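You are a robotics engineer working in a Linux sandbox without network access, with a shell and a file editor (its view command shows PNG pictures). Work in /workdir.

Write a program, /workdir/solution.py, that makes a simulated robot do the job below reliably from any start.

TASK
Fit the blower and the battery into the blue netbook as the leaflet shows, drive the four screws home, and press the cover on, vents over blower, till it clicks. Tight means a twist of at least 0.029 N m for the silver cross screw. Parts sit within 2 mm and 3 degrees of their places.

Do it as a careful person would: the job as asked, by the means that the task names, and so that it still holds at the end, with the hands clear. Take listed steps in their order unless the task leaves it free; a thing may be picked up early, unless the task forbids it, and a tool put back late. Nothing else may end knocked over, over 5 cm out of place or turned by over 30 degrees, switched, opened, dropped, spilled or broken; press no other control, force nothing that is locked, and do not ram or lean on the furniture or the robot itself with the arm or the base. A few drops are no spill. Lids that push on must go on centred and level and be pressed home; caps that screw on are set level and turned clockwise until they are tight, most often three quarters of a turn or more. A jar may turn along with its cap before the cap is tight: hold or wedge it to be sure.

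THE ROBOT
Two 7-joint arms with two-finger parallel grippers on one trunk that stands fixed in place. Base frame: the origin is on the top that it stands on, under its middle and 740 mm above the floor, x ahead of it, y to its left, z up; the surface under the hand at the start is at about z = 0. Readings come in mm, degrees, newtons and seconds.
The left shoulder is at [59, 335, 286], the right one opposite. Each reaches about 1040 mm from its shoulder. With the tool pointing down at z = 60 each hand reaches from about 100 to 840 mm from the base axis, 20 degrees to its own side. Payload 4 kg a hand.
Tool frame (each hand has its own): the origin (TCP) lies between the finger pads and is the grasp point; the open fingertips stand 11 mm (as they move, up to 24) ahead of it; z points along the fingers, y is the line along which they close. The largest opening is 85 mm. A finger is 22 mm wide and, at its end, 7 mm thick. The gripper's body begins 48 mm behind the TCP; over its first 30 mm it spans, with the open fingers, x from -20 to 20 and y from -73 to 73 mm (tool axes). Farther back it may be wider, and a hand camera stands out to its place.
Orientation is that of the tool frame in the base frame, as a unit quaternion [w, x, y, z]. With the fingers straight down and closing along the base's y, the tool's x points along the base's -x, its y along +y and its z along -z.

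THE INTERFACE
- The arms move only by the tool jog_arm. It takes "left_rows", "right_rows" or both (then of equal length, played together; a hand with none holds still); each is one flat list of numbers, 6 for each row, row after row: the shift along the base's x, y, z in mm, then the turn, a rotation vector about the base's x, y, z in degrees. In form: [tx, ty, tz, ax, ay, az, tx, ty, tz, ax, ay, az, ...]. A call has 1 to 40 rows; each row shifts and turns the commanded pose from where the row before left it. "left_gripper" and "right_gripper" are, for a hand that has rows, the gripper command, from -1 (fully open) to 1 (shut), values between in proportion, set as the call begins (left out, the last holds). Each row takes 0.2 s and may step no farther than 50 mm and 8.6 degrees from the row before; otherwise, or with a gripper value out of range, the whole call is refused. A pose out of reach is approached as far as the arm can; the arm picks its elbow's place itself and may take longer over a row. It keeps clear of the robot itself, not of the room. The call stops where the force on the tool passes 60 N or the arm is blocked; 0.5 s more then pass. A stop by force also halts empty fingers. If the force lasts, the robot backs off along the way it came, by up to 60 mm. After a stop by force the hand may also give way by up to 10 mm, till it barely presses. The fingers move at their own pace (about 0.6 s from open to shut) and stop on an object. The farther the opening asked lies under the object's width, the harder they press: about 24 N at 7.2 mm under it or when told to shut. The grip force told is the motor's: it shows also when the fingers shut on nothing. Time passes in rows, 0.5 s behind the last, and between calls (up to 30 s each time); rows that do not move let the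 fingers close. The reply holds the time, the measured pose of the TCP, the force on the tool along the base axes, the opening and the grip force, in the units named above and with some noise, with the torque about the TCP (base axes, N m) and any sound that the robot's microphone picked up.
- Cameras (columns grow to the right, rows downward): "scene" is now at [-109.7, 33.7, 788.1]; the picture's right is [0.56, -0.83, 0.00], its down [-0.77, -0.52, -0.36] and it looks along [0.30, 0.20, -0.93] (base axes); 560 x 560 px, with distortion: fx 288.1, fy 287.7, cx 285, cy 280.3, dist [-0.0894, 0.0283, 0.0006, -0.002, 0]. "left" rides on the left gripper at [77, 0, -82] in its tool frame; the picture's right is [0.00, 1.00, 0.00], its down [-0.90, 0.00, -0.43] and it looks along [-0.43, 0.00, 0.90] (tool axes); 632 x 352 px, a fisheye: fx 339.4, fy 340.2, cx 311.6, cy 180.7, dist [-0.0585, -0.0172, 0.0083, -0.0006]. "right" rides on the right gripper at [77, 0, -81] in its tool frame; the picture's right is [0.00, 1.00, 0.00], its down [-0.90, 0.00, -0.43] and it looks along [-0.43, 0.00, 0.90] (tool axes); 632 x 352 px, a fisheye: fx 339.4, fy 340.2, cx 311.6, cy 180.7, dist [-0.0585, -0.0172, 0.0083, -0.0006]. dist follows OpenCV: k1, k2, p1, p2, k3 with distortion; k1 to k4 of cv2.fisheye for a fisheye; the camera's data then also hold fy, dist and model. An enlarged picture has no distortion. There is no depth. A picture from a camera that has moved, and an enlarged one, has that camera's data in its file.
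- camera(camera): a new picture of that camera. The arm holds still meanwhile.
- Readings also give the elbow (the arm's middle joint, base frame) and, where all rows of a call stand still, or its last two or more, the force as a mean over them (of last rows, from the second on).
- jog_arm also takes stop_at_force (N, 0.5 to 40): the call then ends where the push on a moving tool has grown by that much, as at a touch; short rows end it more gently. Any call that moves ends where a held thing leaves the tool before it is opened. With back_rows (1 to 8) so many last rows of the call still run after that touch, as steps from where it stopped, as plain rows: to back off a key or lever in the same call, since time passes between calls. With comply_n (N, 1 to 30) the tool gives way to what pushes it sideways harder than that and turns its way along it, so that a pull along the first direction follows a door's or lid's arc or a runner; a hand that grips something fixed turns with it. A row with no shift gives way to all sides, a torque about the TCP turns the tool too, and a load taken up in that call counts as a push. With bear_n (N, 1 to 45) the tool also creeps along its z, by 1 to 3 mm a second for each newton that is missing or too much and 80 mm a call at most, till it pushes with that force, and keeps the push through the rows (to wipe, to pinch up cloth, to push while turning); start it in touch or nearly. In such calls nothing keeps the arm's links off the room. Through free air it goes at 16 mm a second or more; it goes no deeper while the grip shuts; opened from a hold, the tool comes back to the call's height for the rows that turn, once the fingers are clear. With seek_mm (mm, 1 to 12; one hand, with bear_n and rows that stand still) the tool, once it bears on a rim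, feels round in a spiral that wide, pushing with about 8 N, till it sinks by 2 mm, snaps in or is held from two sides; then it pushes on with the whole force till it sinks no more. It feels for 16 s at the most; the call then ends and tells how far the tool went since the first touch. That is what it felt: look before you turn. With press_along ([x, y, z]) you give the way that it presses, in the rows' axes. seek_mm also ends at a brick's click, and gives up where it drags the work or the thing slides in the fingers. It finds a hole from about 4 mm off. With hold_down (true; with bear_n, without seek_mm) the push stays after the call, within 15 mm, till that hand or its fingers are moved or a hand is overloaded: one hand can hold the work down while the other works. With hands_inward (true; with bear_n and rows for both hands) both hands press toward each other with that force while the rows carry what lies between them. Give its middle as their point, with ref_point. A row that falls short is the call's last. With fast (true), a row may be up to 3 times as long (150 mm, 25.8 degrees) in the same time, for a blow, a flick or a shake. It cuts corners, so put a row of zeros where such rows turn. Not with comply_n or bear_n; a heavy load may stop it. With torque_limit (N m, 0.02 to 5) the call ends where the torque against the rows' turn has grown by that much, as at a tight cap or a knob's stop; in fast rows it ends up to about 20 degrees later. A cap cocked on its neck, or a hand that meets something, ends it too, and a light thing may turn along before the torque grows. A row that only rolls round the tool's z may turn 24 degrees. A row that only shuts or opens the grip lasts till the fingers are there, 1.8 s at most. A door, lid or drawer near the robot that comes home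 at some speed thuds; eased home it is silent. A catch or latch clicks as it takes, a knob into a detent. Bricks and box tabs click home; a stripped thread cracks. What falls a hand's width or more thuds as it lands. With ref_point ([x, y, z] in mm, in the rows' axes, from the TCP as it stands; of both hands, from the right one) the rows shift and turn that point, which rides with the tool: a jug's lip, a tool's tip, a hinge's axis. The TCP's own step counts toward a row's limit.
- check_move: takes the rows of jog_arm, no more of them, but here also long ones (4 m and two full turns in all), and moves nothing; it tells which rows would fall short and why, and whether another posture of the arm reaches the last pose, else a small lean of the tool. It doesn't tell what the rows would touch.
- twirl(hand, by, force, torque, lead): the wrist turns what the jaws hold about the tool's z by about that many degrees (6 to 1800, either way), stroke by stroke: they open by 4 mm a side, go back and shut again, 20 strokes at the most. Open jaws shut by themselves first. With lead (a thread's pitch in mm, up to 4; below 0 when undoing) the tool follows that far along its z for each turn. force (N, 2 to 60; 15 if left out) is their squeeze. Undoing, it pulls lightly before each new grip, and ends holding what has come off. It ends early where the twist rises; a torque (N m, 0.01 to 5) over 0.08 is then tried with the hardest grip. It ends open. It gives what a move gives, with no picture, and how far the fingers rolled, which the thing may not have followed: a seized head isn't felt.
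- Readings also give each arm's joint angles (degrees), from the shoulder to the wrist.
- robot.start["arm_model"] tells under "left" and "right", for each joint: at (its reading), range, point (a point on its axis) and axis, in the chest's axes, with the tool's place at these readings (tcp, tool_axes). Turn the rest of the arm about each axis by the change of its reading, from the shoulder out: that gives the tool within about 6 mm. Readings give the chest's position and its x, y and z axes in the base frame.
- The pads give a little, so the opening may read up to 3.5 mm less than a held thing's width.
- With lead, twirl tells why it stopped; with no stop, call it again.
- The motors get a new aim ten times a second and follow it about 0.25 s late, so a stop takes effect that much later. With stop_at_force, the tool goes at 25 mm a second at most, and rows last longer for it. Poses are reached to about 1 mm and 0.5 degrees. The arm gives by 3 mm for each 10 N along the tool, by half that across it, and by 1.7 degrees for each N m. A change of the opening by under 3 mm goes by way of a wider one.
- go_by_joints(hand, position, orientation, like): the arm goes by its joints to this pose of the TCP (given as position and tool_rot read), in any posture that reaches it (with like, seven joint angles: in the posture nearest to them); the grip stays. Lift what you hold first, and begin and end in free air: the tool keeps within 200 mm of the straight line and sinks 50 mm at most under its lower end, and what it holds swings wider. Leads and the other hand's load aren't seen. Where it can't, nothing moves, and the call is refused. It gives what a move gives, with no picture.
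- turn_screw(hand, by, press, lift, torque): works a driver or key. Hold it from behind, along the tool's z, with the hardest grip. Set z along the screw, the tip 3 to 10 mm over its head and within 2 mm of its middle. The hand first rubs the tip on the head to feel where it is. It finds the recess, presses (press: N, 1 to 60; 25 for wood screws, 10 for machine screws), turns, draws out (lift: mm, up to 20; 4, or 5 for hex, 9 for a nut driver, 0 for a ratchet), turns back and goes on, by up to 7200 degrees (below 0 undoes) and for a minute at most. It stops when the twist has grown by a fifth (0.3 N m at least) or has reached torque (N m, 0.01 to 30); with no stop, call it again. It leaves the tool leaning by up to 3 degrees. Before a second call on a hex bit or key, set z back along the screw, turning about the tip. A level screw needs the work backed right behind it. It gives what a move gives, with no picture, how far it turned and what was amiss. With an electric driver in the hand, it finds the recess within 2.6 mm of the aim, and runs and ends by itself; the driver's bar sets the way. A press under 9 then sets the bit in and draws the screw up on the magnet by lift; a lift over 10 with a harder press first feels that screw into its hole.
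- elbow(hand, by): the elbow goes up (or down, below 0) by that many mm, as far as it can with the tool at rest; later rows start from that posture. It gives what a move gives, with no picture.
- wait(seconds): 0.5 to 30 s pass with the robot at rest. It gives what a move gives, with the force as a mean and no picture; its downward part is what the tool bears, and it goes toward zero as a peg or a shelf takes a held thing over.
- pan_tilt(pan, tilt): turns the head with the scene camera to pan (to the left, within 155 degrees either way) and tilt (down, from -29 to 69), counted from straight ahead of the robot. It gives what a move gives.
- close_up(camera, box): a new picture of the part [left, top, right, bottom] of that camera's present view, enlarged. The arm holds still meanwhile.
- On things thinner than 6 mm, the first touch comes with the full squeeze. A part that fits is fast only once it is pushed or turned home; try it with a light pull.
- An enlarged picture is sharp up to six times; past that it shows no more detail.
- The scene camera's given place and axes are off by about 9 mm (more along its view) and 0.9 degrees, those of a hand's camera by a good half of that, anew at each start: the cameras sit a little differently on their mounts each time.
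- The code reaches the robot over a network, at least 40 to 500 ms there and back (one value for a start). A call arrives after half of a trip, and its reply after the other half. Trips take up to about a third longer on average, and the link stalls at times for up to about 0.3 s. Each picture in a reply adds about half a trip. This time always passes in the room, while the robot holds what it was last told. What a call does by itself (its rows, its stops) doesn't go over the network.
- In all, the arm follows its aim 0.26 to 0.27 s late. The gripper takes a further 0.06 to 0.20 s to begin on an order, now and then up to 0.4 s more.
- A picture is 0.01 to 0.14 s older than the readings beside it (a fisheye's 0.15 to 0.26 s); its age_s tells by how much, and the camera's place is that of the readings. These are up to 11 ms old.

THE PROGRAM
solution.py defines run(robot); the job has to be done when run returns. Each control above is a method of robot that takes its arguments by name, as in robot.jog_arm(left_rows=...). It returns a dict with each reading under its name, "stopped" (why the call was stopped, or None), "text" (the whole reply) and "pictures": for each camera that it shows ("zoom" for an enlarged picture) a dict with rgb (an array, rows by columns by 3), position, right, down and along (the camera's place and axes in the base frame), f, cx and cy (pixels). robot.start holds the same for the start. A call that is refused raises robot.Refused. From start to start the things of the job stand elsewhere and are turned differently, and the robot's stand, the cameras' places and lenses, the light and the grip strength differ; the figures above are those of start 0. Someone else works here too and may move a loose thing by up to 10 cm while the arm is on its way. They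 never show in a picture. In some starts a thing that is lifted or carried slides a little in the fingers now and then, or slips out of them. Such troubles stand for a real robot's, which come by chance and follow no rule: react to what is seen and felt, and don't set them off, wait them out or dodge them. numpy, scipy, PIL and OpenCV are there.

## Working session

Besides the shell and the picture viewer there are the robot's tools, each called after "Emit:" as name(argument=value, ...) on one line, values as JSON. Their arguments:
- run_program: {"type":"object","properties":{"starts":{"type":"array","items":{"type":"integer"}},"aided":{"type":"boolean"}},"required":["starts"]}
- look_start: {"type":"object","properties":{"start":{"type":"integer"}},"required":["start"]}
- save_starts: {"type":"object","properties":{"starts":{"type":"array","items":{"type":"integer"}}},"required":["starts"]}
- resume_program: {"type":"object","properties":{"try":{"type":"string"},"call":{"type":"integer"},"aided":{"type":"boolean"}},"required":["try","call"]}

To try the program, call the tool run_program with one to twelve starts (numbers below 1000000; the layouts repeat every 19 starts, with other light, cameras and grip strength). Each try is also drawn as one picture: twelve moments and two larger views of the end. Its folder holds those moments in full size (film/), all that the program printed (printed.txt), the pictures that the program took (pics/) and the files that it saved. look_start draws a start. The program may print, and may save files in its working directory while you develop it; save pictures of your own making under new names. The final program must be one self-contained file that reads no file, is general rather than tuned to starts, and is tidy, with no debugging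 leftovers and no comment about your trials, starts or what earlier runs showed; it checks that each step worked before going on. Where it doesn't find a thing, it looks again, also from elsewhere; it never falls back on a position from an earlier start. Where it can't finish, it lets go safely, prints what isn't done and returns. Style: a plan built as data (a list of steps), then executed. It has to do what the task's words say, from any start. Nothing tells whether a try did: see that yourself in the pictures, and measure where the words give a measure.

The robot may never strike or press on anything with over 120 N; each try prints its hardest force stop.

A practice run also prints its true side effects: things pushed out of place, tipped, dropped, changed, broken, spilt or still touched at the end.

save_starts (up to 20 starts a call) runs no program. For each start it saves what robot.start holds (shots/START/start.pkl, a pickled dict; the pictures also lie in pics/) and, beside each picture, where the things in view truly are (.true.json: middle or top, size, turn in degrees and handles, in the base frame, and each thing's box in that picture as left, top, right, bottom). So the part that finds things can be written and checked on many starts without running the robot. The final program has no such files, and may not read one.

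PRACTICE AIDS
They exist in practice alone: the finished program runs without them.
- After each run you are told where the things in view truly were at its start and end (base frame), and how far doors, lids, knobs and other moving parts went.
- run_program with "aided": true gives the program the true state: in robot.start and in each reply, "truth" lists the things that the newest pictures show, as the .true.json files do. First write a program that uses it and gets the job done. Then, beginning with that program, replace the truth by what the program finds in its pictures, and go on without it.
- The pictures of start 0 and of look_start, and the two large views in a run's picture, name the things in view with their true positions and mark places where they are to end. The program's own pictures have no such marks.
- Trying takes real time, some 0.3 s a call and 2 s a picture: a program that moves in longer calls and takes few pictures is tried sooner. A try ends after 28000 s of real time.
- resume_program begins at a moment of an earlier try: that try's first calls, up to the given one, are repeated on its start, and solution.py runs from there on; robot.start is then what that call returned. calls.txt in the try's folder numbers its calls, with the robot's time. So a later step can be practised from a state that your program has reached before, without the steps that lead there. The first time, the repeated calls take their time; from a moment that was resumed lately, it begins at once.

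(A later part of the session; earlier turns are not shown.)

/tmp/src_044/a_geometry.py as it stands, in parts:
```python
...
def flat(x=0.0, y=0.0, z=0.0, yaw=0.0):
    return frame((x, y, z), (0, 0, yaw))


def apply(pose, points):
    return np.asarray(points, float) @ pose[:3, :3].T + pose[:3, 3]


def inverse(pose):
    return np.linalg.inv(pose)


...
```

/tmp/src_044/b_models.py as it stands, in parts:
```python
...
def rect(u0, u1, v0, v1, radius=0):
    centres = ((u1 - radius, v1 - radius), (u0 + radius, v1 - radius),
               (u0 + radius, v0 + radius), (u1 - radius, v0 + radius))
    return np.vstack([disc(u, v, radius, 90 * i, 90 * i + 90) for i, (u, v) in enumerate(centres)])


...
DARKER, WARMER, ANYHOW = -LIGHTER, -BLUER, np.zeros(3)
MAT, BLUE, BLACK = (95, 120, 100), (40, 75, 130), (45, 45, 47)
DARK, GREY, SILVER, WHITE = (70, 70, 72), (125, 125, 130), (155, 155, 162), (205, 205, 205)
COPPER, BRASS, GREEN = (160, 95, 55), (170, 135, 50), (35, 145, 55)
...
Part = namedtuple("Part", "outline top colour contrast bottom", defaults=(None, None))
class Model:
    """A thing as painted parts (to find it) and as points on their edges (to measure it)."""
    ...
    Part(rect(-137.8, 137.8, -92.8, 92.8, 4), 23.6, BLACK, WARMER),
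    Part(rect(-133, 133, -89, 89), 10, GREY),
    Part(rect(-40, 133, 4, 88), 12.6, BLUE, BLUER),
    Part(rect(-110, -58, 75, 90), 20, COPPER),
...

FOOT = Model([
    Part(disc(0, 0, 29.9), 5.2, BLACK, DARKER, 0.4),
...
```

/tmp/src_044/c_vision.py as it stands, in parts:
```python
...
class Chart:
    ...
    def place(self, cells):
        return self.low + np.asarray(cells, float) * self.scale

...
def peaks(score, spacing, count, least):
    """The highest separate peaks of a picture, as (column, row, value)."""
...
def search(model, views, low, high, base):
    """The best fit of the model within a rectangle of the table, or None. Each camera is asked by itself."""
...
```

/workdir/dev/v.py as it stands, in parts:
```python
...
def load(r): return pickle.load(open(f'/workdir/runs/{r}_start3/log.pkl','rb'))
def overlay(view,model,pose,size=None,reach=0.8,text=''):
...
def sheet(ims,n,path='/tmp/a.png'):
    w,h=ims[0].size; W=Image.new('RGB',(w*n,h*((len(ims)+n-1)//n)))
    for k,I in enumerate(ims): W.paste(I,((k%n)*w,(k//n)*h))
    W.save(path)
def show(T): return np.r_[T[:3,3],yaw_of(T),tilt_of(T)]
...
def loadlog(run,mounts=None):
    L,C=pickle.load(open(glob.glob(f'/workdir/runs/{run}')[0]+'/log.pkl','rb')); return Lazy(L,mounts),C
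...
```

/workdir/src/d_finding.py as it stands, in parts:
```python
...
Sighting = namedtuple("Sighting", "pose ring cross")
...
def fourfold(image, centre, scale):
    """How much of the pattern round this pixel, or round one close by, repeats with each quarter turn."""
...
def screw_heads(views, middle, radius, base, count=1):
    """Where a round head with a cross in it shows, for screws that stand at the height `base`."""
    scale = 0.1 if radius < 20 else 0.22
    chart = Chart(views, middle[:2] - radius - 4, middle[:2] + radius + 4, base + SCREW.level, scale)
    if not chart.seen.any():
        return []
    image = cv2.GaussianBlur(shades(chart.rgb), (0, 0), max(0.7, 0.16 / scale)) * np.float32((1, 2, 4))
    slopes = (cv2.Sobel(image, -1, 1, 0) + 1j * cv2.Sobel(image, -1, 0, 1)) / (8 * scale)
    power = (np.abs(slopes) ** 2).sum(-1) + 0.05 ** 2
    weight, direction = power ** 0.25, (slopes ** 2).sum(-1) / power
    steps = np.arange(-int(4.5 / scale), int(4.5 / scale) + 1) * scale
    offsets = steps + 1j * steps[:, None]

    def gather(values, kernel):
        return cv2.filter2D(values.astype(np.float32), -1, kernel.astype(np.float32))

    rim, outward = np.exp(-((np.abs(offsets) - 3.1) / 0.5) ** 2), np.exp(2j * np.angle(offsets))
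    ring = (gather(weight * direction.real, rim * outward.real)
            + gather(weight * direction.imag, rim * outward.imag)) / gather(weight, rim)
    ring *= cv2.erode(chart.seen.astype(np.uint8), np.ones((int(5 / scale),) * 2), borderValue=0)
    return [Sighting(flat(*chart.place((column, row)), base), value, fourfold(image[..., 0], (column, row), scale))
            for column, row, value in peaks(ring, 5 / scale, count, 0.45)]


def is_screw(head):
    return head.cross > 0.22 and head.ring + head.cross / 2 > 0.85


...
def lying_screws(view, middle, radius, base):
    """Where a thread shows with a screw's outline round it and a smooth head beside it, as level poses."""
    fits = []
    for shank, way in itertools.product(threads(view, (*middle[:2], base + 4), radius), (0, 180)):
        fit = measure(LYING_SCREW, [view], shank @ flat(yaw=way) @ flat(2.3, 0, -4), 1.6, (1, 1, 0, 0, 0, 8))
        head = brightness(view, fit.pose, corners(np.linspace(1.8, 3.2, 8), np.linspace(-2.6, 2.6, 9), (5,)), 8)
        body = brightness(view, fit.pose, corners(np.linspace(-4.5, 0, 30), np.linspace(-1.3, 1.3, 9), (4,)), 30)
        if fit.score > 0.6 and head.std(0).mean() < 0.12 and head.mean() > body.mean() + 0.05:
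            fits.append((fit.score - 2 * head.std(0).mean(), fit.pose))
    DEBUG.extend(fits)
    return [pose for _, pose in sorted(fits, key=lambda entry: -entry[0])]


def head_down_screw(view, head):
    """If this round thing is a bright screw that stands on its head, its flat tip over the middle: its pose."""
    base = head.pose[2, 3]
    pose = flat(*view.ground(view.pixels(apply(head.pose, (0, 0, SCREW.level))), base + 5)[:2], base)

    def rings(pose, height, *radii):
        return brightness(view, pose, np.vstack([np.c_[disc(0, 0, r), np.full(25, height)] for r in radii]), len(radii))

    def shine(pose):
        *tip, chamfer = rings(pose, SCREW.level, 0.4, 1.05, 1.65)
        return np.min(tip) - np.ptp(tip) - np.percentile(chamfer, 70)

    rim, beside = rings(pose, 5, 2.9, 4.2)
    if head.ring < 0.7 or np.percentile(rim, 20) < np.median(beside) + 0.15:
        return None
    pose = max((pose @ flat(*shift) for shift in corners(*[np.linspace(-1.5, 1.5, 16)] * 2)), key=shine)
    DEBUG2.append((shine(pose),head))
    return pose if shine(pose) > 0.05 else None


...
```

```bash
cd /workdir; cat src/i_fitting.py src/j_plan.py; cat dev/hooks.py
```

```text
# ---------------------------------------------------------------- the steps of the job

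SEATS = {"blower": flat(-85, 43.7, 10), "battery": flat(0, -50, 10), "cover": flat(0, 0, 19)}
FLOOR, TAB_TOP, BATTERY_TOP = 10.0, 18.2, 19.0
SCREW_SET, HEAD_SET, HEAD_HOME, RECESS = 15.0, 27.0, 22.0, 3.0
PRESS, TWIST = 6, 0.07
Driving = namedtuple("Driving", "stance stroke score")


class Fitter(Handler):
    """Does the steps. `heights` are those of the four screws' heads, `clicked` tells of the cover."""

    def __init__(self, robot):
        super().__init__(robot)
        self.heights, self.clicked = [HEAD_SET] * len(HOLES), False

    def track_netbook(self, view):
        """Refine the netbook's pose from a picture of a part of it. False if it isn't where it was."""
        for part in (self.blower, self.battery):
            if part.seat is not None:
                view.hide(part.blocks(part.pose)[0].corners())
        fit = measure(NETBOOK, [view], self.netbook.pose, 2, (0.7, 0.7, 0, 0, 0, 0.2))
        if fit.score > 0.6:
            self.note(self.netbook, fit.pose)
        return fit.score > 0.6

    def bring(self, part):
        """Hold the part over its place, with both it and the netbook measured. Gives the place."""
        seat = SEATS[part.name]
        self.pick(part, self.netbook.pose @ seat)
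        for _ in range(3):
            self.carry(self.netbook.pose @ seat)
            view = self.check_grip()
            if part is self.cover or self.track_netbook(view):
                return self.netbook.pose @ seat
            self.locate(self.netbook)
        raise Trouble(f"the netbook doesn't show under the {part.name}")

    def press(self, force):
        self.hand.jog([[0] * 6] * 5, bear_n=force)
        self.hand.nudge(self.hand.pose)

    def fit_part(self, part):
        """Put the blower or the battery into its bay."""
        if not self.ease_in(self.bring(part), 10, 3, 1.5, 0.7):
            raise Trouble(f"the {part.name} doesn't go into its bay")
        self.press(8)
        self.release()
        self.check_seated(part)

    def check_seated(self, part):
        if not self.track_netbook(self.locate(part)) and part is not self.cover:
            self.locate(self.netbook)
        seat = inverse(self.netbook.pose) @ part.pose
        error = inverse(SEATS[part.name]) @ seat
        if length(error[:3, 3]) > 1.5 or length(turn_of(error)) > 2:
            raise Trouble(f"the {part.name} doesn't sit in its place")
        self.note(part, part.pose, seat)

    def hole(self, index, height):
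        """Midway between the middle of a standoff and that of the battery's tab over it."""
        middle = (apply(self.netbook.pose, (*HOLES[index], 0)) + apply(self.battery.pose, (*TABS[index], 0))) / 2
        return flat(*middle[:2], height)

    def set_screw(self, index):
        """Stand a screw in its hole."""
        hand = self.pick_screw(self.hole(index, SCREW_SET))
        self.carry(self.hole(index, SCREW_SET))
        if not self.track_netbook(hand.look(apply(hand.pose, (0, 0, 40)), 110)):
            self.locate(self.netbook)
            self.carry(self.hole(index, SCREW_SET))
        head = apply(self.held_pose, (0, 0, SCREW.level))
        view = hand.look(head, 14, at_load=True)
        seen = screw_heads([view], head, 4, self.held_pose[2, 3])
        if seen and seen[0].ring > 0.6:
            self.shift_held((seen[0].pose - self.held_pose)[:3, 3])
        beside = flat(*3.7 * hand.pose[:2, 1]) @ self.hole(index, TAB_TOP)
        self.shift_held((0, 0, -self.feel(beside, 5, 2, below=5)))
        hand.lift(2)
        if not self.ease_in(self.hole(index, SCREW_SET), 5.2, 2, 1.5, 0.8):
            raise Trouble("the screw doesn't find its hole")
        screw = self.held.thing
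        self.release()
        view = self.view_of(screw, 14)
        seen = screw_heads([view], screw.middle, 5, SCREW_SET)
        if not seen or apart(seen[0].pose, self.hole(index, 0)) > 1.5:
            raise Trouble("the screw doesn't stand in its hole")
        self.forget(screw)

    def pick_screw(self, goal):
        for _ in range(10):
            if self.held:
                return self.hand
            if not self.screws:
                self.hunt_screws()
            if not self.screws:
                break
            if self.pick(min(self.screws, key=lambda screw: apart(screw.pose, goal)), goal):
                return self.hand
        raise Trouble("no loose screw is in sight")

    # -- driving

    def driving(self, hand, index, grip):
        """The stance at the start of each stroke, and its length. The driver leans a little where the arm needs that."""
        tip, best = self.hole(index, HEAD_HOME), Driving(None, 0, UNFIT / 2)
        for cost, lean, stroke in sorted((4 * lean + 12 * (stroke < 180), lean, stroke)
                                         for lean in range(0, 9, 2) for stroke in (180, 90)):
            if best.score > 28 - cost:
                break
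            options = itertools.product(range(0, 360, 30 if lean else 360), range(0, 360, 15))
            stance = hand.stance([tip @ flat(yaw=way) @ frame(turn=(lean, 0, 0)) @ flat(yaw=yaw) @ inverse(grip)
                                  for way, yaw in options], FLATS, cost, rise=20, stroke=stroke, spindle=grip)
            best = max(best, Driving(stance, stroke, stance.score), key=lambda driving: driving.score)
        return best

    def driver_askew(self):
        """Has the driver slid or swung so far in the fingers that it needs a new grip?"""
        grip = self.driver.holds[0].poses[0] @ self.held.grip
        return tilt_of(grip) > 6 or abs(grip[2, 3]) > 9

    def take_driver(self, index):
        """Have the driver, well gripped, in a hand that can drive this screw."""
        grip, home = inverse(self.driver.holds[0].poses[0]), self.driver.pose
        scores = {hand: self.driving(hand, index, grip).score + 12 * (self.held is not None and hand is self.hand)
                  for hand in self.hands.values() if self.best_grasp(self.driver, home, home, [hand])}
        hand = max(scores, key=scores.get, default=None)
        if hand is None or scores[hand] < UNFIT / 4:
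            raise Trouble("no hand can reach both the screwdriver and the screw")
        if self.held and (hand is not self.hand or self.driver_askew()
                          or self.driving(hand, index, self.held.grip).stance is None):
            self.stow_driver()
        if not self.held:
            self.pick(self.driver, home, [hand])
            self.driver_stowed = False

    def check_driver(self, reach=8):
        """Measure how the driver has swung in the fingers. Gives the picture, or None if the driver isn't there."""
        hand = self.hand
        view = hand.look(apply(self.held_pose, (0, 0, 12)), 21 + reach, at_load=True)
        fit = measure(DRIVER, [view], self.held_pose, reach, (0, 0.3, 0, 0.3, 4, 0), hand.pose @ flat(z=8))
        if fit.score < 0.5:
            return None
        self.hold(self.driver, inverse(hand.pose) @ fit.pose)
        return view

    def gauge_driver(self, index, axis):
        """Find the driver's tip: by a touch on the netbook's floor, and by a picture."""
        hand = self.hand
        floor = flat(*apply(self.netbook.pose, (0.78 * HOLES[index][0], -5, FLOOR))) @ axis
        hand.lift(max(12, 44 - self.held_pose[2, 3]))
        self.hold_at(flat(z=34) @ floor, 2)
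        self.check_driver()
        hand.touch(24, 2, step=2)
        hand.lift(3)
        self.shift_held((0, 0, -self.feel(floor, self.held_pose[2, 3] - FLOOR, 2, below=8)))
        hand.lift(32)
        if not self.check_driver():
            raise Trouble("the screwdriver doesn't show in the fingers")

    def aim_at_screw(self, head):
        """From one picture: how the driver sits in the fingers, and where the screw's head is now.

        None if the driver has slid.
        """
        before, view = self.held_pose, self.check_driver(3)
        if view is None or apart(before, self.held_pose) > 2.5:
            return None
        seen = screw_heads([view], head, 4, head[2] - SCREW.level)
        if not seen or seen[0].ring < 0.55:
            raise Trouble("the screw is not under the screwdriver")
        return np.r_[seen[0].pose[:2, 3], head[2]]

    def drive_screw(self, index):
        """Turn the screw in, stroke by stroke, till it is down and has stopped two strokes by its twist.

        When a stroke ends at a height that doesn't fit, the driver may have slid and is gauged anew.
        """
        self.take_driver(index)
        hand = self.hand
        for _ in range(2):
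            stance, stroke, _ = self.driving(hand, index, self.held.grip)
            if stance is None:
                raise Trouble("the screw can't be reached as the screwdriver is held")
            hand.approach(stance, 22)
            if self.track_netbook(hand.look(apply(hand.pose, (0, 0, 70)), 110)):
                break
            self.locate(self.netbook)
        axis = frame(turn=turn_of(stance.pose @ self.held.grip))
        head, stops, gauged = self.hole(index, self.heights[index])[:3, 3], 0, False
        for _ in range(4500 // stroke):
            fresh = not gauged
            if fresh:
                self.gauge_driver(index, axis)
            if self.driver_askew():
                raise Trouble("the screwdriver has slid in the fingers")
            hover = flat(*head) @ axis @ flat(z=13) @ inverse(self.held.grip)
            if abs(hand.posture[2]) > 30:
                hand.approach(Stance(hover, stance.posture, 0), 15)
            hand.settle(hover, 3)
            aim = self.aim_at_screw(head)
            gauged = aim is not None
            if gauged:
                head = aim
                top, tight = self.stroke(flat(*head) @ axis, stroke)
                gauged = -1.2 < top - head[2] < 0.9
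                if gauged or fresh:
                    self.heights[index] = head[2] = np.clip(top, HEAD_HOME, HEAD_SET)
                stops = stops + 1 if tight and gauged and top < HEAD_HOME + 1.2 else 0
            if stops == 2:
                return hand.lift(12)
            hand.roll((yaw_of(inverse(self.held_pose) @ axis) + 90) % 360 - 90, self.held_pose)
        raise Trouble("the screw doesn't get tight")

    def stroke(self, head, angle):
        """Set the bit on the head, turn it and lift it. Gives the head's height, and whether the twist rose."""
        hand = self.hand
        hand.settle(head @ flat(z=2.5) @ inverse(self.held.grip), 1)
        reply = hand.roll(-angle, self.held_pose, [[0] * 6] * 3, bear_n=PRESS, torque_limit=TWIST)
        top = self.held_pose[2, 3] + RECESS
        if top < HEAD_HOME + 1.2 or reply["stopped"]:
            self.draw_out()
        hand.nudge(flat(*(max(top, head[2, 3]) + 13 - self.held_pose[2, 3]) * head[:3, 2]) @ hand.pose)
        return top, "torque" in (reply["stopped"] or "")

    def draw_out(self):
        """Take the twist off the bit and lift it out of the head, so that the netbook doesn't come along."""
        up = [*self.held_pose[:3, 2], 0, 0, 0]
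        for back in (2, 2, -2, 4):
            self.hand.roll(back, self.held_pose, [up])
            if not self.hand.jog([up] * 7, stop_at_force=4)["stopped"]:
                return

    def stow_driver(self):
        if not self.held:
            return
        view = self.locate(self.foot)
        goal = flat(*self.foot.pose[:2, 3], self.driver.base)
        self.carry(goal)
        self.check_driver()
        if not self.ease_in(goal, 38, 3, 5, 1.2):
            raise Trouble("the screwdriver doesn't go into its foot")
        self.driver_yaw = yaw_of(self.held_pose)
        self.release()
        self.driver_stowed = True

    def fit_cover(self):
        if not self.clicked:
            if not self.held:
                self.locate(self.netbook)
            place = self.bring(self.cover)
            self.link.heard = ""
            if self.ease_in(place, 12, 3, 3.5, 1):
                for force in (8, 14, 22):
                    if not self.clicked:
                        self.press(force)
                        self.clicked = "snap" in self.link.heard
            if not self.clicked:
                self.hand.lift(self.cover.rise)
                self.locate(self.netbook)
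                raise Trouble("the cover doesn't click")
        if self.held:
            self.release()
        self.check_seated(self.cover)

    # -- when a step has gone wrong

    def recover(self):
        """Take stock of what the hand holds and raise it clear."""
        hand = self.hand
        if self.held and not len(hand.load):
            thing, pose = self.held.thing, self.held_pose
            self.held = None
            self.note(thing, flat(*pose[:2, 3], 0, yaw_of(pose)))
        if hand and hand.pose[2, 3] < 160:
            if not self.held:
                hand.fingers(min(hand.opening + 9, 85))
            hand.lift(35)

    def give_up(self):
        """Put down what is held, and take the hands away."""
        if self.held and self.held.thing is self.driver:
            with contextlib.suppress(Trouble):
                self.stow_driver()
        if self.held and len(self.hand.load):
            thing, grip = self.held
            self.set_down(self.free_place(thing, lambda place: self.placing(self.hand, thing, inverse(grip), 50, place).score > 0))
        self.park()

# ---------------------------------------------------------------- the plan

Step = namedtuple("Step", "words action arguments")
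ATTEMPTS = 5


def make_plan(fitter):
    return [Step("look at the table", fitter.look_round, ()),
            Step("fit the blower", fitter.fit_part, (fitter.blower,)),
            Step("fit the battery", fitter.fit_part, (fitter.battery,)),
            *[Step(f"stand a screw in hole {index + 1}", fitter.set_screw, (index,)) for index in range(4)],
            *[Step(f"drive the screw in hole {index + 1} home", fitter.drive_screw, (index,)) for index in range(4)],
            Step("put the screwdriver back", fitter.stow_driver, ()),
            Step("press the cover on", fitter.fit_cover, ()),
            Step("take the hands away", fitter.park, ())]


def attempt(fitter, step):
    """Do a step, trying again after trouble. Gives the last trouble, or None if the step is done."""
    last = None
    for _ in range(ATTEMPTS):
        try:
            step.action(*step.arguments)
            return None
        except Trouble as trouble:
            last = trouble
            with contextlib.suppress(Trouble):
                fitter.recover()
    return last


def run(robot):
    fitter = Fitter(robot)
    plan = make_plan(fitter)
    for index, step in enumerate(plan):
        trouble = attempt(fitter, step)
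        if trouble:
            with contextlib.suppress(Trouble):
                fitter.give_up()
            print(f"Stopped because {trouble}. Not done: " + "; ".join(step.words for step in plan[index:]) + ".")
            return
    print("All steps are done.")

# ======== development hooks ========
import pickle as _pk, time as _time, traceback as _tb, os as _os, sys as _sys
LOG=[]; TAG=['']; TRUTH=[None]; CALLS=[]; WALL={}; FIT=[None]
_T0=_time.time()
_look=Camera.look
def _logged(self,point,radius,at_load=False):
    v=_look(self,point,radius,at_load)
    if v is not None:
        d=dict(rgb=cv2.imencode('.png',v.rgb.astype(np.uint8))[1].tobytes(),f=v.f,centre=v.centre,carrier=v.carrier,aim=v.aim,mount=v.mount.copy(),
               clear=cv2.imencode('.png',v.clear)[1].tobytes(),cam=self.name,t=self.link.now['t'],point=np.array(point,float),radius=radius,
               tag=TAG[0]+':'+'<'.join(_sys._getframe(i).f_code.co_name for i in (2,3,4)),truth=TRUTH[0],call=len(CALLS))
        if self.name!='scene':
            d.update(tool=self.pose,opening=self.opening)
            if FIT[0] and FIT[0].held: d['held']=(FIT[0].held.thing.name,FIT[0].held.grip)
        LOG.append(d); v.index=len(LOG)-1
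    return v
Camera.look=_logged
_call=Link.call; _SEEN={}
def _called(self,control,**a):
    t=_time.time()
    try: r=_call(self,control,**a)
    except Stuck as e:
        say('   !! REFUSED',control,str(e)[-70:],*([a['hand'],'from',np.round(self.now[a['hand']+'_joint angles']).tolist(),'to',np.round(a['like']).tolist(),np.round(a['position']).tolist()] if control=='go_by_joints' else [])); raise
    w=WALL.setdefault(control,[0,0]); w[0]+=1; w[1]+=_time.time()-t
    if r.get('truth'):
        TRUTH[0]=r['truth']
        for t in r['truth']:
            seen=_SEEN.setdefault(t['name'],[]); c=np.array(t['centre'])
            if not any(length(c-o)<3 and abs(t.get('tilt',0)-tl)<8 for o,tl in seen):
                if len(CALLS)>45 and not (FIT[0].held and FIT[0].held.thing.name.split()[0] in t['name'] and length(FIT[0].held_pose[:2,3]-c[:2])<25): say('   TRUE',t['name'],t['centre'],t['yaw'],t.get('tilt'),'(first)' if not seen else '')
                seen.append((c,t.get('tilt',0)))
    CALLS.append((control,{k:np.array(v) if isinstance(v,np.ndarray) else v for k,v in a.items()},{k:v for k,v in r.items() if k not in('pictures','truth','arm_model')},TAG[0]))
    for l in r['text'].splitlines():
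        if any(k in l for k in('heard','leant','left the tool','blocked')): say('   !!',control,l[:150])
    return r
Link.call=_called
_OUT=open('trace.txt','w',buffering=1)
def say(*a): print(f'[{len(CALLS)} p{len(LOG)} t{CALLS and FIT[0].link.now["t"] or 0:.0f}]',*a,file=_OUT)
def show(T): return np.round(np.r_[T[:3,3],yaw_of(T),tilt_of(T)],1).tolist()
def brief(x):
    if isinstance(x,Fit): return f'Fit({show(x.pose)} {x.score:.2f} {x.shown:.2f})'
    if isinstance(x,Sighting): return f'Head({show(x.pose)[:3]} {x.ring:.2f} {x.cross:.2f})'
    if isinstance(x,Grasp): return f'Grasp({x.hand.side} {show(x.hold@inverse(DOWN))} {x.posture.round().tolist()} {x.score:.0f})'
    if isinstance(x,Driving): return f'Driving({brief(x.stance)} {x.stroke})'
    if isinstance(x,Stance) and x.posture is None: return 'Stance(None)'
    if isinstance(x,Stance): return f'Stance({show(x.pose@inverse(DOWN))} {None if x.posture is None else x.posture.round().tolist()} {x.score:.0f})'
    if isinstance(x,(Thing,)): return x.name
    if isinstance(x,Hand): return x.side
    if isinstance(x,View): return f'p{x.index}'
    if isinstance(x,Model): return [k for k,v in globals().items() if v is x][0]
    if isinstance(x,np.ndarray): return str(show(x)) if x.shape==(4,4) else str(np.round(x,1).tolist())
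    if isinstance(x,(list,tuple)): return '['+' '.join(brief(y) for y in x[:6])+']'
    if isinstance(x,(float,np.floating)): return f'{x:.2f}'
    return str(x)
_depth=[0]
def watch(owner,name,args=9,inner=False):
    f=owner[name] if isinstance(owner,dict) else getattr(owner,name)
    def g(*a,**k):
        quiet=_depth[0]>0; _depth[0]+=not inner
        try: r=f(*a,**k)
        finally: _depth[0]-=not inner
        b=a if isinstance(owner,dict) else a[1:]
        if not quiet: say(' ',name,*[brief(x) for x in b[:args]],'->',brief(r))
        return r
    if isinstance(owner,dict): owner[name]=g
    else: setattr(owner,name,g)
for _n,_k in (('search',2),('fit_lying',2),('measure',2),('screw_heads',2),('specks',0)): watch(globals(),_n,_k)
for _n,_k in (('best_grasp',1),('driving',2),('free_place',1)): watch(Fitter,_n,_k)
for _n,_k in (('feel',2),('take',1),('hold',2),('use',1)): watch(Fitter,_n,_k,True)
_jog=Hand.jog
def _jogged(self,rows,**o):
    r=_jog(self,rows,**o)
    if 'bear_n' in o or self.side+'_gripper' in o or (o.get('stop_at_force')==4 and r['stopped']):
        h=FIT[0].held
        say('  jog',{k:v for k,v in o.items() if k!='ref_point'},show(FIT[0].held_pose if h else self.pose),'j3,7',self.posture[[2,6]].round().tolist(),'open',self.opening,r[self.side+'_contact_force'],r[self.side+'_torque'],(r['stopped'] or '')[:60])
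    return r
Hand.jog=_jogged
_cmd=Hand.command
def _cmded(self,control,**a):
    r=_cmd(self,control,**a)
    if control=='turn_screw':
        h=FIT[0].held; say('  turn',a['by'],'->',r.get('turned'),r['stopped'],show(FIT[0].held_pose),self.posture.round().tolist(),'open',self.opening)
    return r
Hand.command=_cmded
def snapshot(f):
    return dict(call=len(CALLS),start={k:v for k,v in _START[0].items() if k!='truth'},room={k:[tuple(b) if isinstance(b,Box) else dict(taken=np.packbits(b.taken),tall=np.packbits(b.tall),shape=b.taken.shape) for b in v] for k,v in f.room.items()},
        mounts={k:c.mount.copy() for k,c in {**f.hands,'scene':f.head}.items()},cal={k:h.calibrated for k,h in f.hands.items()},
        things={k:(t.pose,t.seat) for k,t in f.things.items()},screws=[(s.name,s.pose) for s in f.screws],hand=f.hand and f.hand.side,
        held=f.held and (f.held.thing.name,f.held.grip),plain={k:v for k,v in f.__dict__.items() if isinstance(v,(bool,int,float,set))} | dict(heights=list(f.heights)))
_START=[None]
def _unbox(b):
    if not isinstance(b,dict): return Box(*b)
    t=Terrain.__new__(Terrain); un=lambda a:np.unpackbits(a)[:np.prod(b['shape'])].reshape(b['shape'])>0
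    t.chart=Chart([],Terrain.LOW,Terrain.HIGH,0,Terrain.SCALE); t.tall=un(b['tall']); t.mark(un(b['taken'])); return t
def restore(robot,S):
    now=robot.start; robot.start=S['start']; f=Fitter(robot); f.link.now=now
    f.room.clear(); f.room.update({k:[_unbox(b) for b in v] for k,v in S['room'].items()})
    for k,c in {**f.hands,'scene':f.head}.items(): c.mount[:]=S['mounts'][k]
    for k,h in f.hands.items(): h.calibrated=S['cal'][k]
    for k,t in f.things.items(): t.pose,t.seat=S['things'][k]
    for n,p in S['screws']: s=new_screw(0); s.name=n; s.pose=p; f.screws.append(s)
    f.numbers=itertools.count(50); f.hand=f.hands.get(S['hand']); f.__dict__.update(S['plain'])
    if S['held']: f.hold(f.things[S['held'][0]],S['held'][1])
    return f
STATES={}
_make_plan=make_plan; _run=run; _Fitter=Fitter
RESUME=None; ONLY=None
def make_plan(f):
    FIT[0]=f
    def wrap(i,step):
        def action(*a):
            TAG[0]=str(i); STATES.setdefault(i,snapshot(f)); say('STEP',i,step.words)
            try: return step.action(*a)
            except Exception as e:
                say('TROUBLE',repr(e),'at',' < '.join(x.name for x in _tb.extract_tb(e.__traceback__)[::-1] if x.name not in('g','action'))); raise
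        return step._replace(action=action)
    return [wrap(i,s) for i,s in enumerate(_make_plan(f)) if ONLY is None or i in ONLY]
def run(robot):
    global Fitter
    TRUTH[0]=robot.start.get('truth'); _START[0]=robot.start
    if RESUME:
        S=_pk.load(open(f'/workdir/runs/{RESUME[0]}/states.pkl','rb'))[RESUME[1]]; _START[0]=S['start']; f=restore(robot,S); Fitter=lambda robot: f
    try: _run(robot)
    except Exception as e:
        say('CRASH',_tb.format_exc()); print('CRASH',repr(e)[:100])
    finally:
        say('END wall',round(_time.time()-_T0),'cpu',round(_time.process_time()),{k:(n,round(t)) for k,(n,t) in WALL.items()})
        _pk.dump((LOG,CALLS),open('log.pkl','wb')); _pk.dump(STATES,open('states.pkl','wb'))
```

```bash
cd /workdir/dev; ls -t | head -40; cat s10.py; echo ----; cat s9.py; echo ----; cat off.py; echo ----; cat b1.py; echo ----; cat v.py; echo; cat r.py; grep -h "heard" ../runs/*/trace.txt | sed 's/.*!! //' | sort | uniq -c | sort -rn | head -20
```

```text
s10.py
s9.py
s7.py
s8.py
drops.pkl
s6.py
b2.py
b1.py
s5.py
r.py
s4.py
strokes.py
v.py
t2.py
t1.py
hooks.py
slides.py
cl.py
dsp.py
m3.py
off.py
d3.py
d2.py
m2.py
d1.py
pv.py
s2.pkl
s3.py
c4.py
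c3.py
c2.py
c1.py
m1.py
x3.py
s2.py
x2.py
t10.py
t9.py
t8.py
refine.py
from v import *
D=pickle.load(open('drops.pkl','rb')); ims=[]
for run,i,rad,t in D:
    if (run[9:],i) not in (('110',157),('108',105),('106',53),('118',89)): continue
    V,C=loadlog(run); v=V[i]; c=np.array(t['centre'])
    ch=Chart([v],c[:2]-75,c[:2]+75,c[2],0.3); g=shades(ch.rgb)[...,2]>0.55; g=morph(g,cv2.MORPH_OPEN,2)
    P=ch.place(np.argwhere(g)[:,::-1]); (m,(w,h),a)=cv2.minAreaRect(P.astype(np.float32)); a+=90*(h>w)
    T=flat(*m,c[2],a)
    if apply(inverse(T),c)[0]>0: T=T@flat(yaw=180)
    off=apply(inverse(T),c); T=T@flat(off[0]); print(run,off,w,h,np.median(ch.rgb[g],0))
    xs,ys=np.arange(-72,72,0.1),np.arange(-15,15,0.1)
    im=v.sample(apply(T,np.stack(np.broadcast_arrays(xs,ys[:,None],0),-1)))[0]
    I=Image.fromarray((255*(im/255)**0.7).astype(np.uint8)); d=ImageDraw.Draw(I)
    for x in range(-70,71,10): d.line([(x+72)*10,0,(x+72)*10,12],fill=(255,255,0)); d.text(((x+72)*10+2,2),str(x),fill=(255,255,0))
    for y in (-10,-5,5,10): d.line([0,(y+15)*10,25,(y+15)*10],fill=(255,255,0))
    ims.append(I)
sheet(ims,1)
----
from v import *
R=[]
for run in sorted(glob.glob('/workdir/runs/044_*')+glob.glob('/workdir/runs/038_*')):
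    run=run.split('/')[-1]; V,C=loadlog(run)
    for i,d in enumerate(V.L):
        if d['radius']<50 and d['cam']!='scene' and 'held' not in d and d['truth'] and ('view_of' in d['tag'] or 'drop' in d['tag']):
            v=V[i]; base=12 if d['point'][2]>14 else 0
            S=[t for t in d['truth'] if t['name']=='silver cross screw']
            for h in screw_heads([v],v.point,min(d['radius']-3,42),base,14):
                t=min(S,key=lambda t:apart(h.pose,flat(*t['centre']))) if S else None
                dist=apart(h.pose,flat(*t['centre'])) if t else 99
                col=shades(v.sample(apply(h.pose,corners(np.linspace(-2,2,9),np.linspace(-2,2,9),(12,)))[None])[0][0])
                R.append((dist<2.5 and t['tilt']<10,dist,h.ring,h.cross,np.percentile(-col[:,1],90),run,i,t['tilt'] if t else 0))
pickle.dump(R,open('/tmp/R.pkl','wb'))
P=[r for r in R if r[0]]; N=[r for r in R if not r[0] and r[1]>2.5]
print(len(P),len(N))
for r in sorted(P,key=lambda r:r[2]+r[3]/2)[:12]+sorted(P,key=lambda r:r[3])[:8]: print('P',np.round(r[1:5],2),*r[5:])
print('warm',np.percentile([r[4] for r in P],[50,95,100]))
for r in sorted([r for r in N if r[3]>0.2],key=lambda r:-r[2]-r[3]/2)[:30]: print('N',np.round(r[1:5],2),*r[5:])
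----
from v import *
import types
def _unbox(b):
    if not isinstance(b,dict): return Box(*b)
    t=Terrain.__new__(Terrain); un=lambda a:np.unpackbits(a)[:np.prod(b['shape'])].reshape(b['shape'])>0
    t.chart=Chart([],Terrain.LOW,Terrain.HIGH,0,Terrain.SCALE); t.tall=un(b['tall']); t.mark(un(b['taken'])); return t
class Rob:
    Refused=RuntimeError
def offline(run,step):
    S=pickle.load(open(f'/workdir/runs/{run}/states.pkl','rb'))[step]
    L,C=pickle.load(open(f'/workdir/runs/{run}/log.pkl','rb'))
    r=Rob(); r.start=S['start']; f=Fitter(r)
    f.link.now=[c[2] for c in C[:S['call']] if 'left_position' in c[2]][-1] if S['call'] else S['start']
    f.room.clear(); f.room.update({k:[_unbox(b) for b in v] for k,v in S['room'].items()})
    for k,c in {**f.hands,'scene':f.head}.items(): c.mount[:]=S['mounts'][k]
    for k,h in f.hands.items(): h.calibrated=S['cal'][k]
    for k,t in f.things.items(): t.pose,t.seat=S['things'][k]
    for n,p in S['screws']: s=new_screw(0); s.name=n; s.pose=p; f.screws.append(s)
    f.hand=f.hands.get(S['hand']); f.__dict__.update(S['plain'])
    if S['held']: f.hold(f.things[S['held'][0]],S['held'][1])
    return f
def why(f,hand,pose,opening,touching):
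    q,sp=hand.linkage.solve(pose,0); room=dict(f.room); out={}
    for k,v in room.items():
        f.room.clear(); f.room[k]=v; out[k]=round(float(hand.clearance(q,opening,touching=touching,alone=True)[0]))
    f.room.clear(); base=hand.clearance(q,opening,alone=True)[0]; f.room.update(room)
    return q[0].round(),sp.round(),round(base),{k:v for k,v in out.items() if v<min(8,base-1)}
----
from off import *
for run in ('038_start111','038_start118'):
    f=offline(run,1)
    print(run,'netbook',show(f.netbook.pose),'battery',show(f.battery.pose))
    goal=f.netbook.pose@SEATS['battery']
    for side in ('right','left'):
      hand=f.hands[side]
      for cost,width,poses,spare in f.battery.holds:
        h=poses[0]
        a=hand.stance(f.battery.pose@np.array(poses),width+FINGER_ROOM,touching=f.near(f.battery.pose)+['battery'],rise=30)
        b=f.placing(hand,f.battery,h,width,goal)
        if a.score>-500 or b.score>-500: print(side,show(h@inverse(DOWN)).round(),np.round(h[0,2],2),spare,round(a.score),round(b.score),why(f,hand,goal@h,60,['table','netbook','battery']), why(f,hand,f.battery.pose@h,66,f.near(f.battery.pose)+['battery']))
----
import sys,pickle,glob,numpy as np,cv2,time
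from PIL import Image,ImageDraw
for f in sorted(glob.glob('/workdir/src/[a-y]_*.py')): exec(compile(open(f).read(),f,'exec'))
np.set_printoptions(precision=2,suppress=True,linewidth=170)
def qpose(p,q):
    T=np.eye(4); T[:3,:3]=Rotation.from_quat([q[1],q[2],q[3],q[0]]).as_matrix(); T[:3,3]=p; return T
MOUNT={'left':np.zeros(6),'right':np.zeros(6),'scene':np.zeros(6)}
def oldview(p):
    if p['cam']=='scene':
        c=np.eye(4); c[:3,3]=p['position']; return View(p,c,MOUNT['scene'])
    T=qpose(p['tcp'],p['quat']); v=View(p,T@flat(77.2,0,-81.4),MOUNT[p['cam']]); v.tool=T; return v
def load(r): return pickle.load(open(f'/workdir/runs/{r}_start3/log.pkl','rb'))
def overlay(view,model,pose,size=None,reach=0.8,text=''):
    im=(255*(view.rgb/255)**0.7); im[view.clear==0]*=(1,0.6,0.6); k=2
    I=Image.fromarray(im.astype(np.uint8)).resize((im.shape[1]*k,)*2,Image.BICUBIC); d=ImageDraw.Draw(I)
    if model is not None:
      m=match_edges(model,pose,view,reach)
      for u,f,o in zip(view.pixels(apply(pose,m.points)),m.found,m.offsets):
        x,y=(u+0.5)*k; d.ellipse([x-2,y-2,x+2,y+2],fill=(0,255,0) if f and abs(o)<1 else (255,0,0))
    if size: I=I.resize((size,size),Image.LANCZOS)
    ImageDraw.Draw(I).text((3,3),text,fill=(255,255,0))
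    return I
def sheet(ims,n,path='/tmp/a.png'):
    w,h=ims[0].size; W=Image.new('RGB',(w*n,h*((len(ims)+n-1)//n)))
    for k,I in enumerate(ims): W.paste(I,((k%n)*w,(k//n)*h))
    W.save(path)
def show(T): return np.r_[T[:3,3],yaw_of(T),tilt_of(T)]
class Lazy:
    def __init__(s,L,mounts): s.L,s.mounts=L,mounts
    def __len__(s): return len(s.L)
    def __getitem__(s,i):
        if isinstance(i,slice): return [s[k] for k in range(len(s.L))[i]]
        d=s.L[i]; v=View.__new__(View); v.__dict__.update(d); v.index=i
        v.rgb=cv2.imdecode(np.frombuffer(d['rgb'],np.uint8),1).astype(np.float32); v.clear=cv2.imdecode(np.frombuffer(d['clear'],np.uint8),0)
        if s.mounts is not None: v.mount=s.mounts[d['cam']]
        return v
def loadlog(run,mounts=None):
    L,C=pickle.load(open(glob.glob(f'/workdir/runs/{run}')[0]+'/log.pkl','rb')); return Lazy(L,mounts),C
def truth_of(V,name):
    T=[]
    for v in V:
        for t in v.truth or []:
            if t['name']==name and not any(np.linalg.norm(np.subtract(t['centre'],u['centre']))<3 for u in T): T.append(t)
    return T

def _run(robot):
    f=Fitter(robot); FIT[0]=f; TAG[0]='x'
    rng=np.random.default_rng(int(abs(robot.start['right_position'][0]*10+robot.start['left_position'][1]*1000)))
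    f.look_round()
    try: f.fit_part(f.battery)
    except Trouble as e: say('TROUBLE',e); f.recover()
    def truths(word): return [t for t in TRUTH[0] if t['name']==word]
    seen=[]
    def drop(thing,place,height,word):
        h=f.hand; f.carry(place); f.hold_at(flat(z=height)@place@frame(turn=(*rng.normal(size=2)*4,0)),2)
        at=f.held_pose; h.fingers(h.opening+12); f.held=None; h.lift(40)
        if thing in f.screws: f.screws.remove(thing)
        h.face(at[:3,3]*(1,1,0),380); h.look(at[:3,3]*(1,1,0),260)
        T=[t for t in truths(word) if all(length(np.subtract(t['centre'][:2],s))>3 for s in seen+[s.pose[:2,3] for s in f.screws])]
        if not T: say('DROP',word,'not seen'); return
        t=min(T,key=lambda t:length(t['centre'][:2]-at[:2,3])); c=np.array(t['centre']); seen.append(c[:2])
        say('DROP',word,'from',show(at),'netbook uv',apply(inverse(f.netbook.pose),at[:3,3]).round()[:2],'->',apply(inverse(f.netbook.pose),c).round(),'moved',round(length(c[:2]-at[:2,3])),'tilt',t['tilt'])
        TAG[0]='drop'
        if thing is f.driver:
            h.face(c,170); h.look(c,90); h.face(c,260,30); h.look(c,90)
        else:
            h.face(c,170); h.look(c,21); p=c+(*rng.uniform(-30,30,2),0); h.face(p,170); h.look(p,45)
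        TAG[0]='x'
    for k in range(4):
        try:
            if k<2: place=f.netbook.pose@flat(rng.uniform(-110,110),rng.uniform(-65,0),19)
            else: place=f.netbook.pose@flat(rng.uniform(-100,100),-140 if k==2 else -100,0); place=f.free_place(f.screws[0],lambda p:True) if f.screws else place
            f.pick_screw(place); drop(f.held.thing,place,(25,50,25,70)[k],'silver cross screw')
        except Exception as e: say('TROUBLE',repr(e)); f.held=None; f.hand.fingers(30); f.recover()
    try:
        f.take_driver(1)
        place=f.netbook.pose@flat(rng.uniform(-110,110),rng.uniform(-65,0),19) if rng.random()<0.6 else flat(*f.foot.pose[:2,3],0)@flat(-60,30)
        drop(f.driver,place,rng.uniform(25,60),'green cross screwdriver')
    except Exception as e: say('TROUBLE',repr(e))
      5 go_by_joints heard: thud
      4 jog_arm heard: snap
      1 jog_arm heard: thud
      1 jog_arm heard: pop
```

```bash
cd /workdir && cp -r src /tmp/src_045 && python3 - <<'E'
import re
p='src/b_models.py'; s=open(p).read()
s=s.replace("""    Part(rect(-133, 133, -89, 89), 10, GREY),
""","""    Part(rect(-137, 137, -92, 92), 10, BLACK),
    Part(rect(-133, 133, -89, 89), 10, GREY),
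""")
s=s.replace("""FOOT = Model([""","""HANDLE = np.array([(-31, 5), (-26, 8.1), (-19, 8.5), (-8, 7.2), (2, 8.3), (15, 9.8), (34, 10.6), (46, 10.4),
                   (64.5, 9.3), (67, 4)])
LYING_DRIVER = Model([
    Part(rect(-64, -45, -2, 2), 10.6, SILVER, ANYHOW),
    Part(rect(-45, -31, -4.6, 4.6), 10.6, BLACK, DARKER),
    Part(np.vstack([HANDLE * (1, -1), HANDLE[::-1]]), 10.6, GREEN, ANYHOW),
    Part(rect(-14, 16, -7, 7), 10.6, DARK),
], level=10.6, spacing=3)

FOOT = Model([""")
open(p,'w').write(s)
p='src/d_finding.py'; s=open(p).read()
s=s.replace("    DEBUG.extend(fits)\n","").replace("    DEBUG2.append((shine(pose),head))\n","")
s=s.replace("""    return [Sighting(flat(*chart.place((column, row)), base), value, fourfold(image[..., 0], (column, row), scale))
            for column, row, value in peaks(ring, 5 / scale, count, 0.45)]


def is_screw(head):
    return head.cross > 0.22 and head.ring + head.cross / 2 > 0.85
""","""    brass = gather(image[..., 1] < -1, np.abs(offsets) < 2.4) * scale ** 2 > 1.5
    return [Sighting(flat(*chart.place((column, row)), base), value,
                     0 if brass[row, column] else fourfold(image[..., 0], (column, row), scale))
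            for column, row, value in peaks(ring, 5 / scale, count, 0.45)]


def is_screw(head):
    return head.cross > 0.25 and (head.ring > 0.77 or head.cross > 0.75)
""")
open(p,'w').write(s)
E
cd dev; time python3 s9.py 2>&1 | tail -60
```

```text
115 392
P [ 0.71  0.78  0.29 -0.02] 044_start108 39 0
P [0.5  0.86 0.31 0.05] 038_start106 49 0
P [0.28 0.87 0.33 0.05] 038_start106 38 0
P [0.5  0.91 0.3  0.05] 038_start105 38 0
P [0.71 0.6  0.93 0.06] 044_start104 39 0
P [0.32 0.6  0.97 0.06] 044_start104 40 0
P [ 0.48  0.92  0.35 -0.03] 044_start116 41 0
P [0.14 0.9  0.41 0.06] 044_start104 28 0
P [0.5  0.9  0.44 0.05] 044_start105 35 0
P [ 0.23  0.86  0.52 -0.02] 038_start108 51 0
P [ 0.33  0.91  0.46 -0.08] 038_start103 51 0
P [ 0.35  0.9   0.5  -0.01] 038_start102 39 0
P [ 0.71  0.78  0.29 -0.02] 044_start108 39 0
P [0.5  0.91 0.3  0.05] 038_start105 38 0
P [0.5  0.86 0.31 0.05] 038_start106 49 0
P [0.28 0.87 0.33 0.05] 038_start106 38 0
P [ 0.48  0.92  0.35 -0.03] 044_start116 41 0
P [0.14 0.9  0.41 0.06] 044_start104 28 0
P [0.5  0.9  0.44 0.05] 044_start105 35 0
P [ 0.33  0.91  0.46 -0.08] 038_start103 51 0
warm [0.04 0.06 0.07]
N [ 3.61  0.72  0.54 -0.03] 044_start110 56 75
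N [ 3.32  0.72  0.52 -0.06] 044_start116 49 75
N [ 3.25  0.72  0.49 -0.06] 044_start116 50 75
N [ 3.77  0.72  0.48 -0.05] 044_start116 71 75
N [ 3.6   0.76  0.38 -0.01] 044_start110 80 75
N [35.05  0.6   0.71  0.05] 044_start104 40 0
N [3.52 0.7  0.5  0.03] 044_start106 39 75
N [ 3.69  0.75  0.39 -0.03] 044_start110 57 75
N [ 3.57  0.7   0.48 -0.05] 044_start111 36 75
N [ 3.6   0.76  0.35 -0.  ] 044_start110 81 75
N [3.21 0.71 0.42 0.04] 044_start118 37 74
N [ 3.73  0.63  0.59 -0.  ] 038_start102 56 75
N [3.12 0.68 0.45 0.05] 044_start104 87 75
N [ 3.73  0.62  0.58 -0.  ] 038_start102 57 75
N [ 3.2   0.67  0.45 -0.04] 038_start103 63 75
N [ 4.16  0.67  0.45 -0.02] 044_start108 44 75
N [4.04 0.68 0.43 0.03] 044_start110 102 75
N [2.88 0.73 0.33 0.05] 044_start118 36 74
N [3.98 0.67 0.43 0.03] 044_start110 103 75
N [ 4.03  0.71  0.35 -0.05] 044_start116 74 75
N [ 4.31  0.68  0.41 -0.05] 044_start111 32 75
N [ 3.94  0.7   0.35 -0.05] 044_start116 73 75
N [ 4.3   0.69  0.36 -0.05] 044_start116 76 75
N [3.34 0.7  0.34 0.03] 044_start105 34 75
N [ 4.23  0.68  0.36 -0.05] 044_start116 77 75
N [3.92 0.72 0.3  0.04] 044_start104 69 75
N [ 4.04  0.65  0.42 -0.05] 038_start103 54 75
N [3.92 0.71 0.3  0.04] 044_start104 68 75
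N [ 3.86  0.65  0.42 -0.03] 038_start103 53 75
N [4.62 0.64 0.44 0.03] 044_start106 33 75
real	0m34.445s
user	0m31.640s
sys	0m1.545s
```

```bash
cd /workdir/dev; cat > t3.py <<'E'
from v import *
D=pickle.load(open('drops.pkl','rb')); ims=[]
for run,i,rad,t in D:
    if 'driver' not in t['name']: continue
    V,C=loadlog(run); v=V[i]; c=np.array(t['centre']); t0=time.time()
    fit=search(LYING_DRIVER,[v],c[:2]-40,c[:2]+40,0)
    print(run,i,rad,c,t['tilt'],fit and (show(fit.pose),round(fit.score,2),round(fit.shown,2),apply(inverse(fit.pose),c)),round(time.time()-t0,1))
    if len(ims)<8: ims.append(overlay(v,LYING_DRIVER if fit else None,fit and fit.pose,400,text=f'{run} {i}'))
    w=V[i-1]
    if w.radius>200:
        fit=search(LYING_DRIVER,[w],w.point[:2]-250,w.point[:2]+250,0)
        print('   wide',fit and (show(fit.pose),round(fit.score,2),round(fit.shown,2),apply(inverse(fit.pose),c)))
sheet(ims,4)
E
python3 t3.py
```

```text
044_start104 92 90 [ 238. -188.   20.] 96 (array([ 237.35, -187.6 ,    9.97,  -55.65,    4.08]), np.float64(0.89), np.float64(1.0), array([ 0.09,  0.68, 10.03])) 0.6
   wide (array([ 237.1 , -190.57,    0.  ,  -54.7 ,    0.  ]), np.float64(0.88), np.float64(1.0), array([-1.58,  2.22, 20.  ]))
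044_start104 93 90 [ 238. -188.   20.] 96 (array([ 238.62, -182.91,    5.9 ,  -54.47,   13.62]), np.float64(0.81), np.float64(0.89), array([ 2.06, -0.44, 14.86])) 0.8
044_start105 57 90 [291.  94.  23.] 90 (array([290.01,  94.27,   8.26,   9.39,   2.62]), np.float64(0.79), np.float64(1.0), array([ 0.44,  0.02, 14.77])) 0.8
   wide (array([292.88,  93.88,   6.88,   9.83,   3.77]), np.float64(0.81), np.float64(1.0), array([-0.91,  0.98, 16.17]))
044_start105 58 90 [291.  94.  23.] 90 (array([288.11,  95.09,  11.63,   8.67,  10.28]), np.float64(0.76), np.float64(0.9), array([ 3.  ,  0.5 , 11.38])) 0.6
044_start106 53 90 [183. 214.  30.] 90 None 1.2
   wide (array([155.48, 298.08,  -3.58, -68.6 ,   4.57]), np.float64(0.71), np.float64(0.83), array([90.7 , -4.78, 26.56]))
044_start106 54 90 [183. 214.  30.] 90 None 1.2
044_start108 105 90 [10. 97. 11.] 90 (array([ 10.39,  96.68,   0.  , -12.79,   0.  ]), np.float64(0.81), np.float64(1.0), array([-0.45,  0.22, 11.  ])) 0.5
   wide (array([  7.83,  94.9 ,   0.  , -12.83,   0.  ]), np.float64(0.87), np.float64(0.86), array([ 1.65,  2.53, 11.  ]))
044_start108 106 90 [10. 97. 11.] 90 None 1.1
044_start110 157 90 [336. 106.  11.] 90 (array([335.84, 106.65,   2.26, -55.79,   0.47]), np.float64(0.88), np.float64(1.0), array([ 0.57, -0.27,  8.75])) 0.5
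   wide (array([335.66, 105.81,   0.  , -55.73,   0.  ]), np.float64(0.89), np.float64(1.0), array([ 0.03,  0.39, 11.  ]))
044_start110 158 90 [336. 106.  11.] 90 (array([337.48, 106.59,   1.2 , -55.97,   9.74]), np.float64(0.9), np.float64(0.92), array([-0.21,  0.12,  9.92])) 0.5
044_start116 136 90 [236. -35.  10.] 87 (array([ 236.07,  -35.86,   -0.07, -171.37,    4.62]), np.float64(0.89), np.float64(0.89), array([ 0.71, -0.63, 10.06])) 0.5
   wide (array([ 235.85,  -37.33,   -3.35, -171.16,    8.94]), np.float64(0.92), np.float64(1.0), array([ 0.12, -0.27, 13.55]))
044_start116 137 90 [236. -35.  10.] 87 (array([ 235.68,  -32.69,   -0.7 , -172.17,   13.83]), np.float64(0.84), np.float64(1.0), array([ 0.32, -0.27, 10.94])) 0.6
044_start118 89 90 [110. 265.  11.] 90 None 1.3
   wide (array([ 111.02,  264.33,    0.  , -107.74,    0.  ]), np.float64(0.79), np.float64(1.0), array([-0.33, -1.17, 11.  ]))
044_start118 90 90 [110. 265.  11.] 90 (array([ 110.08,  263.34,    4.69, -107.89,    1.4 ]), np.float64(0.78), np.float64(1.0), array([-1.57, -0.44,  6.31])) 0.5
```

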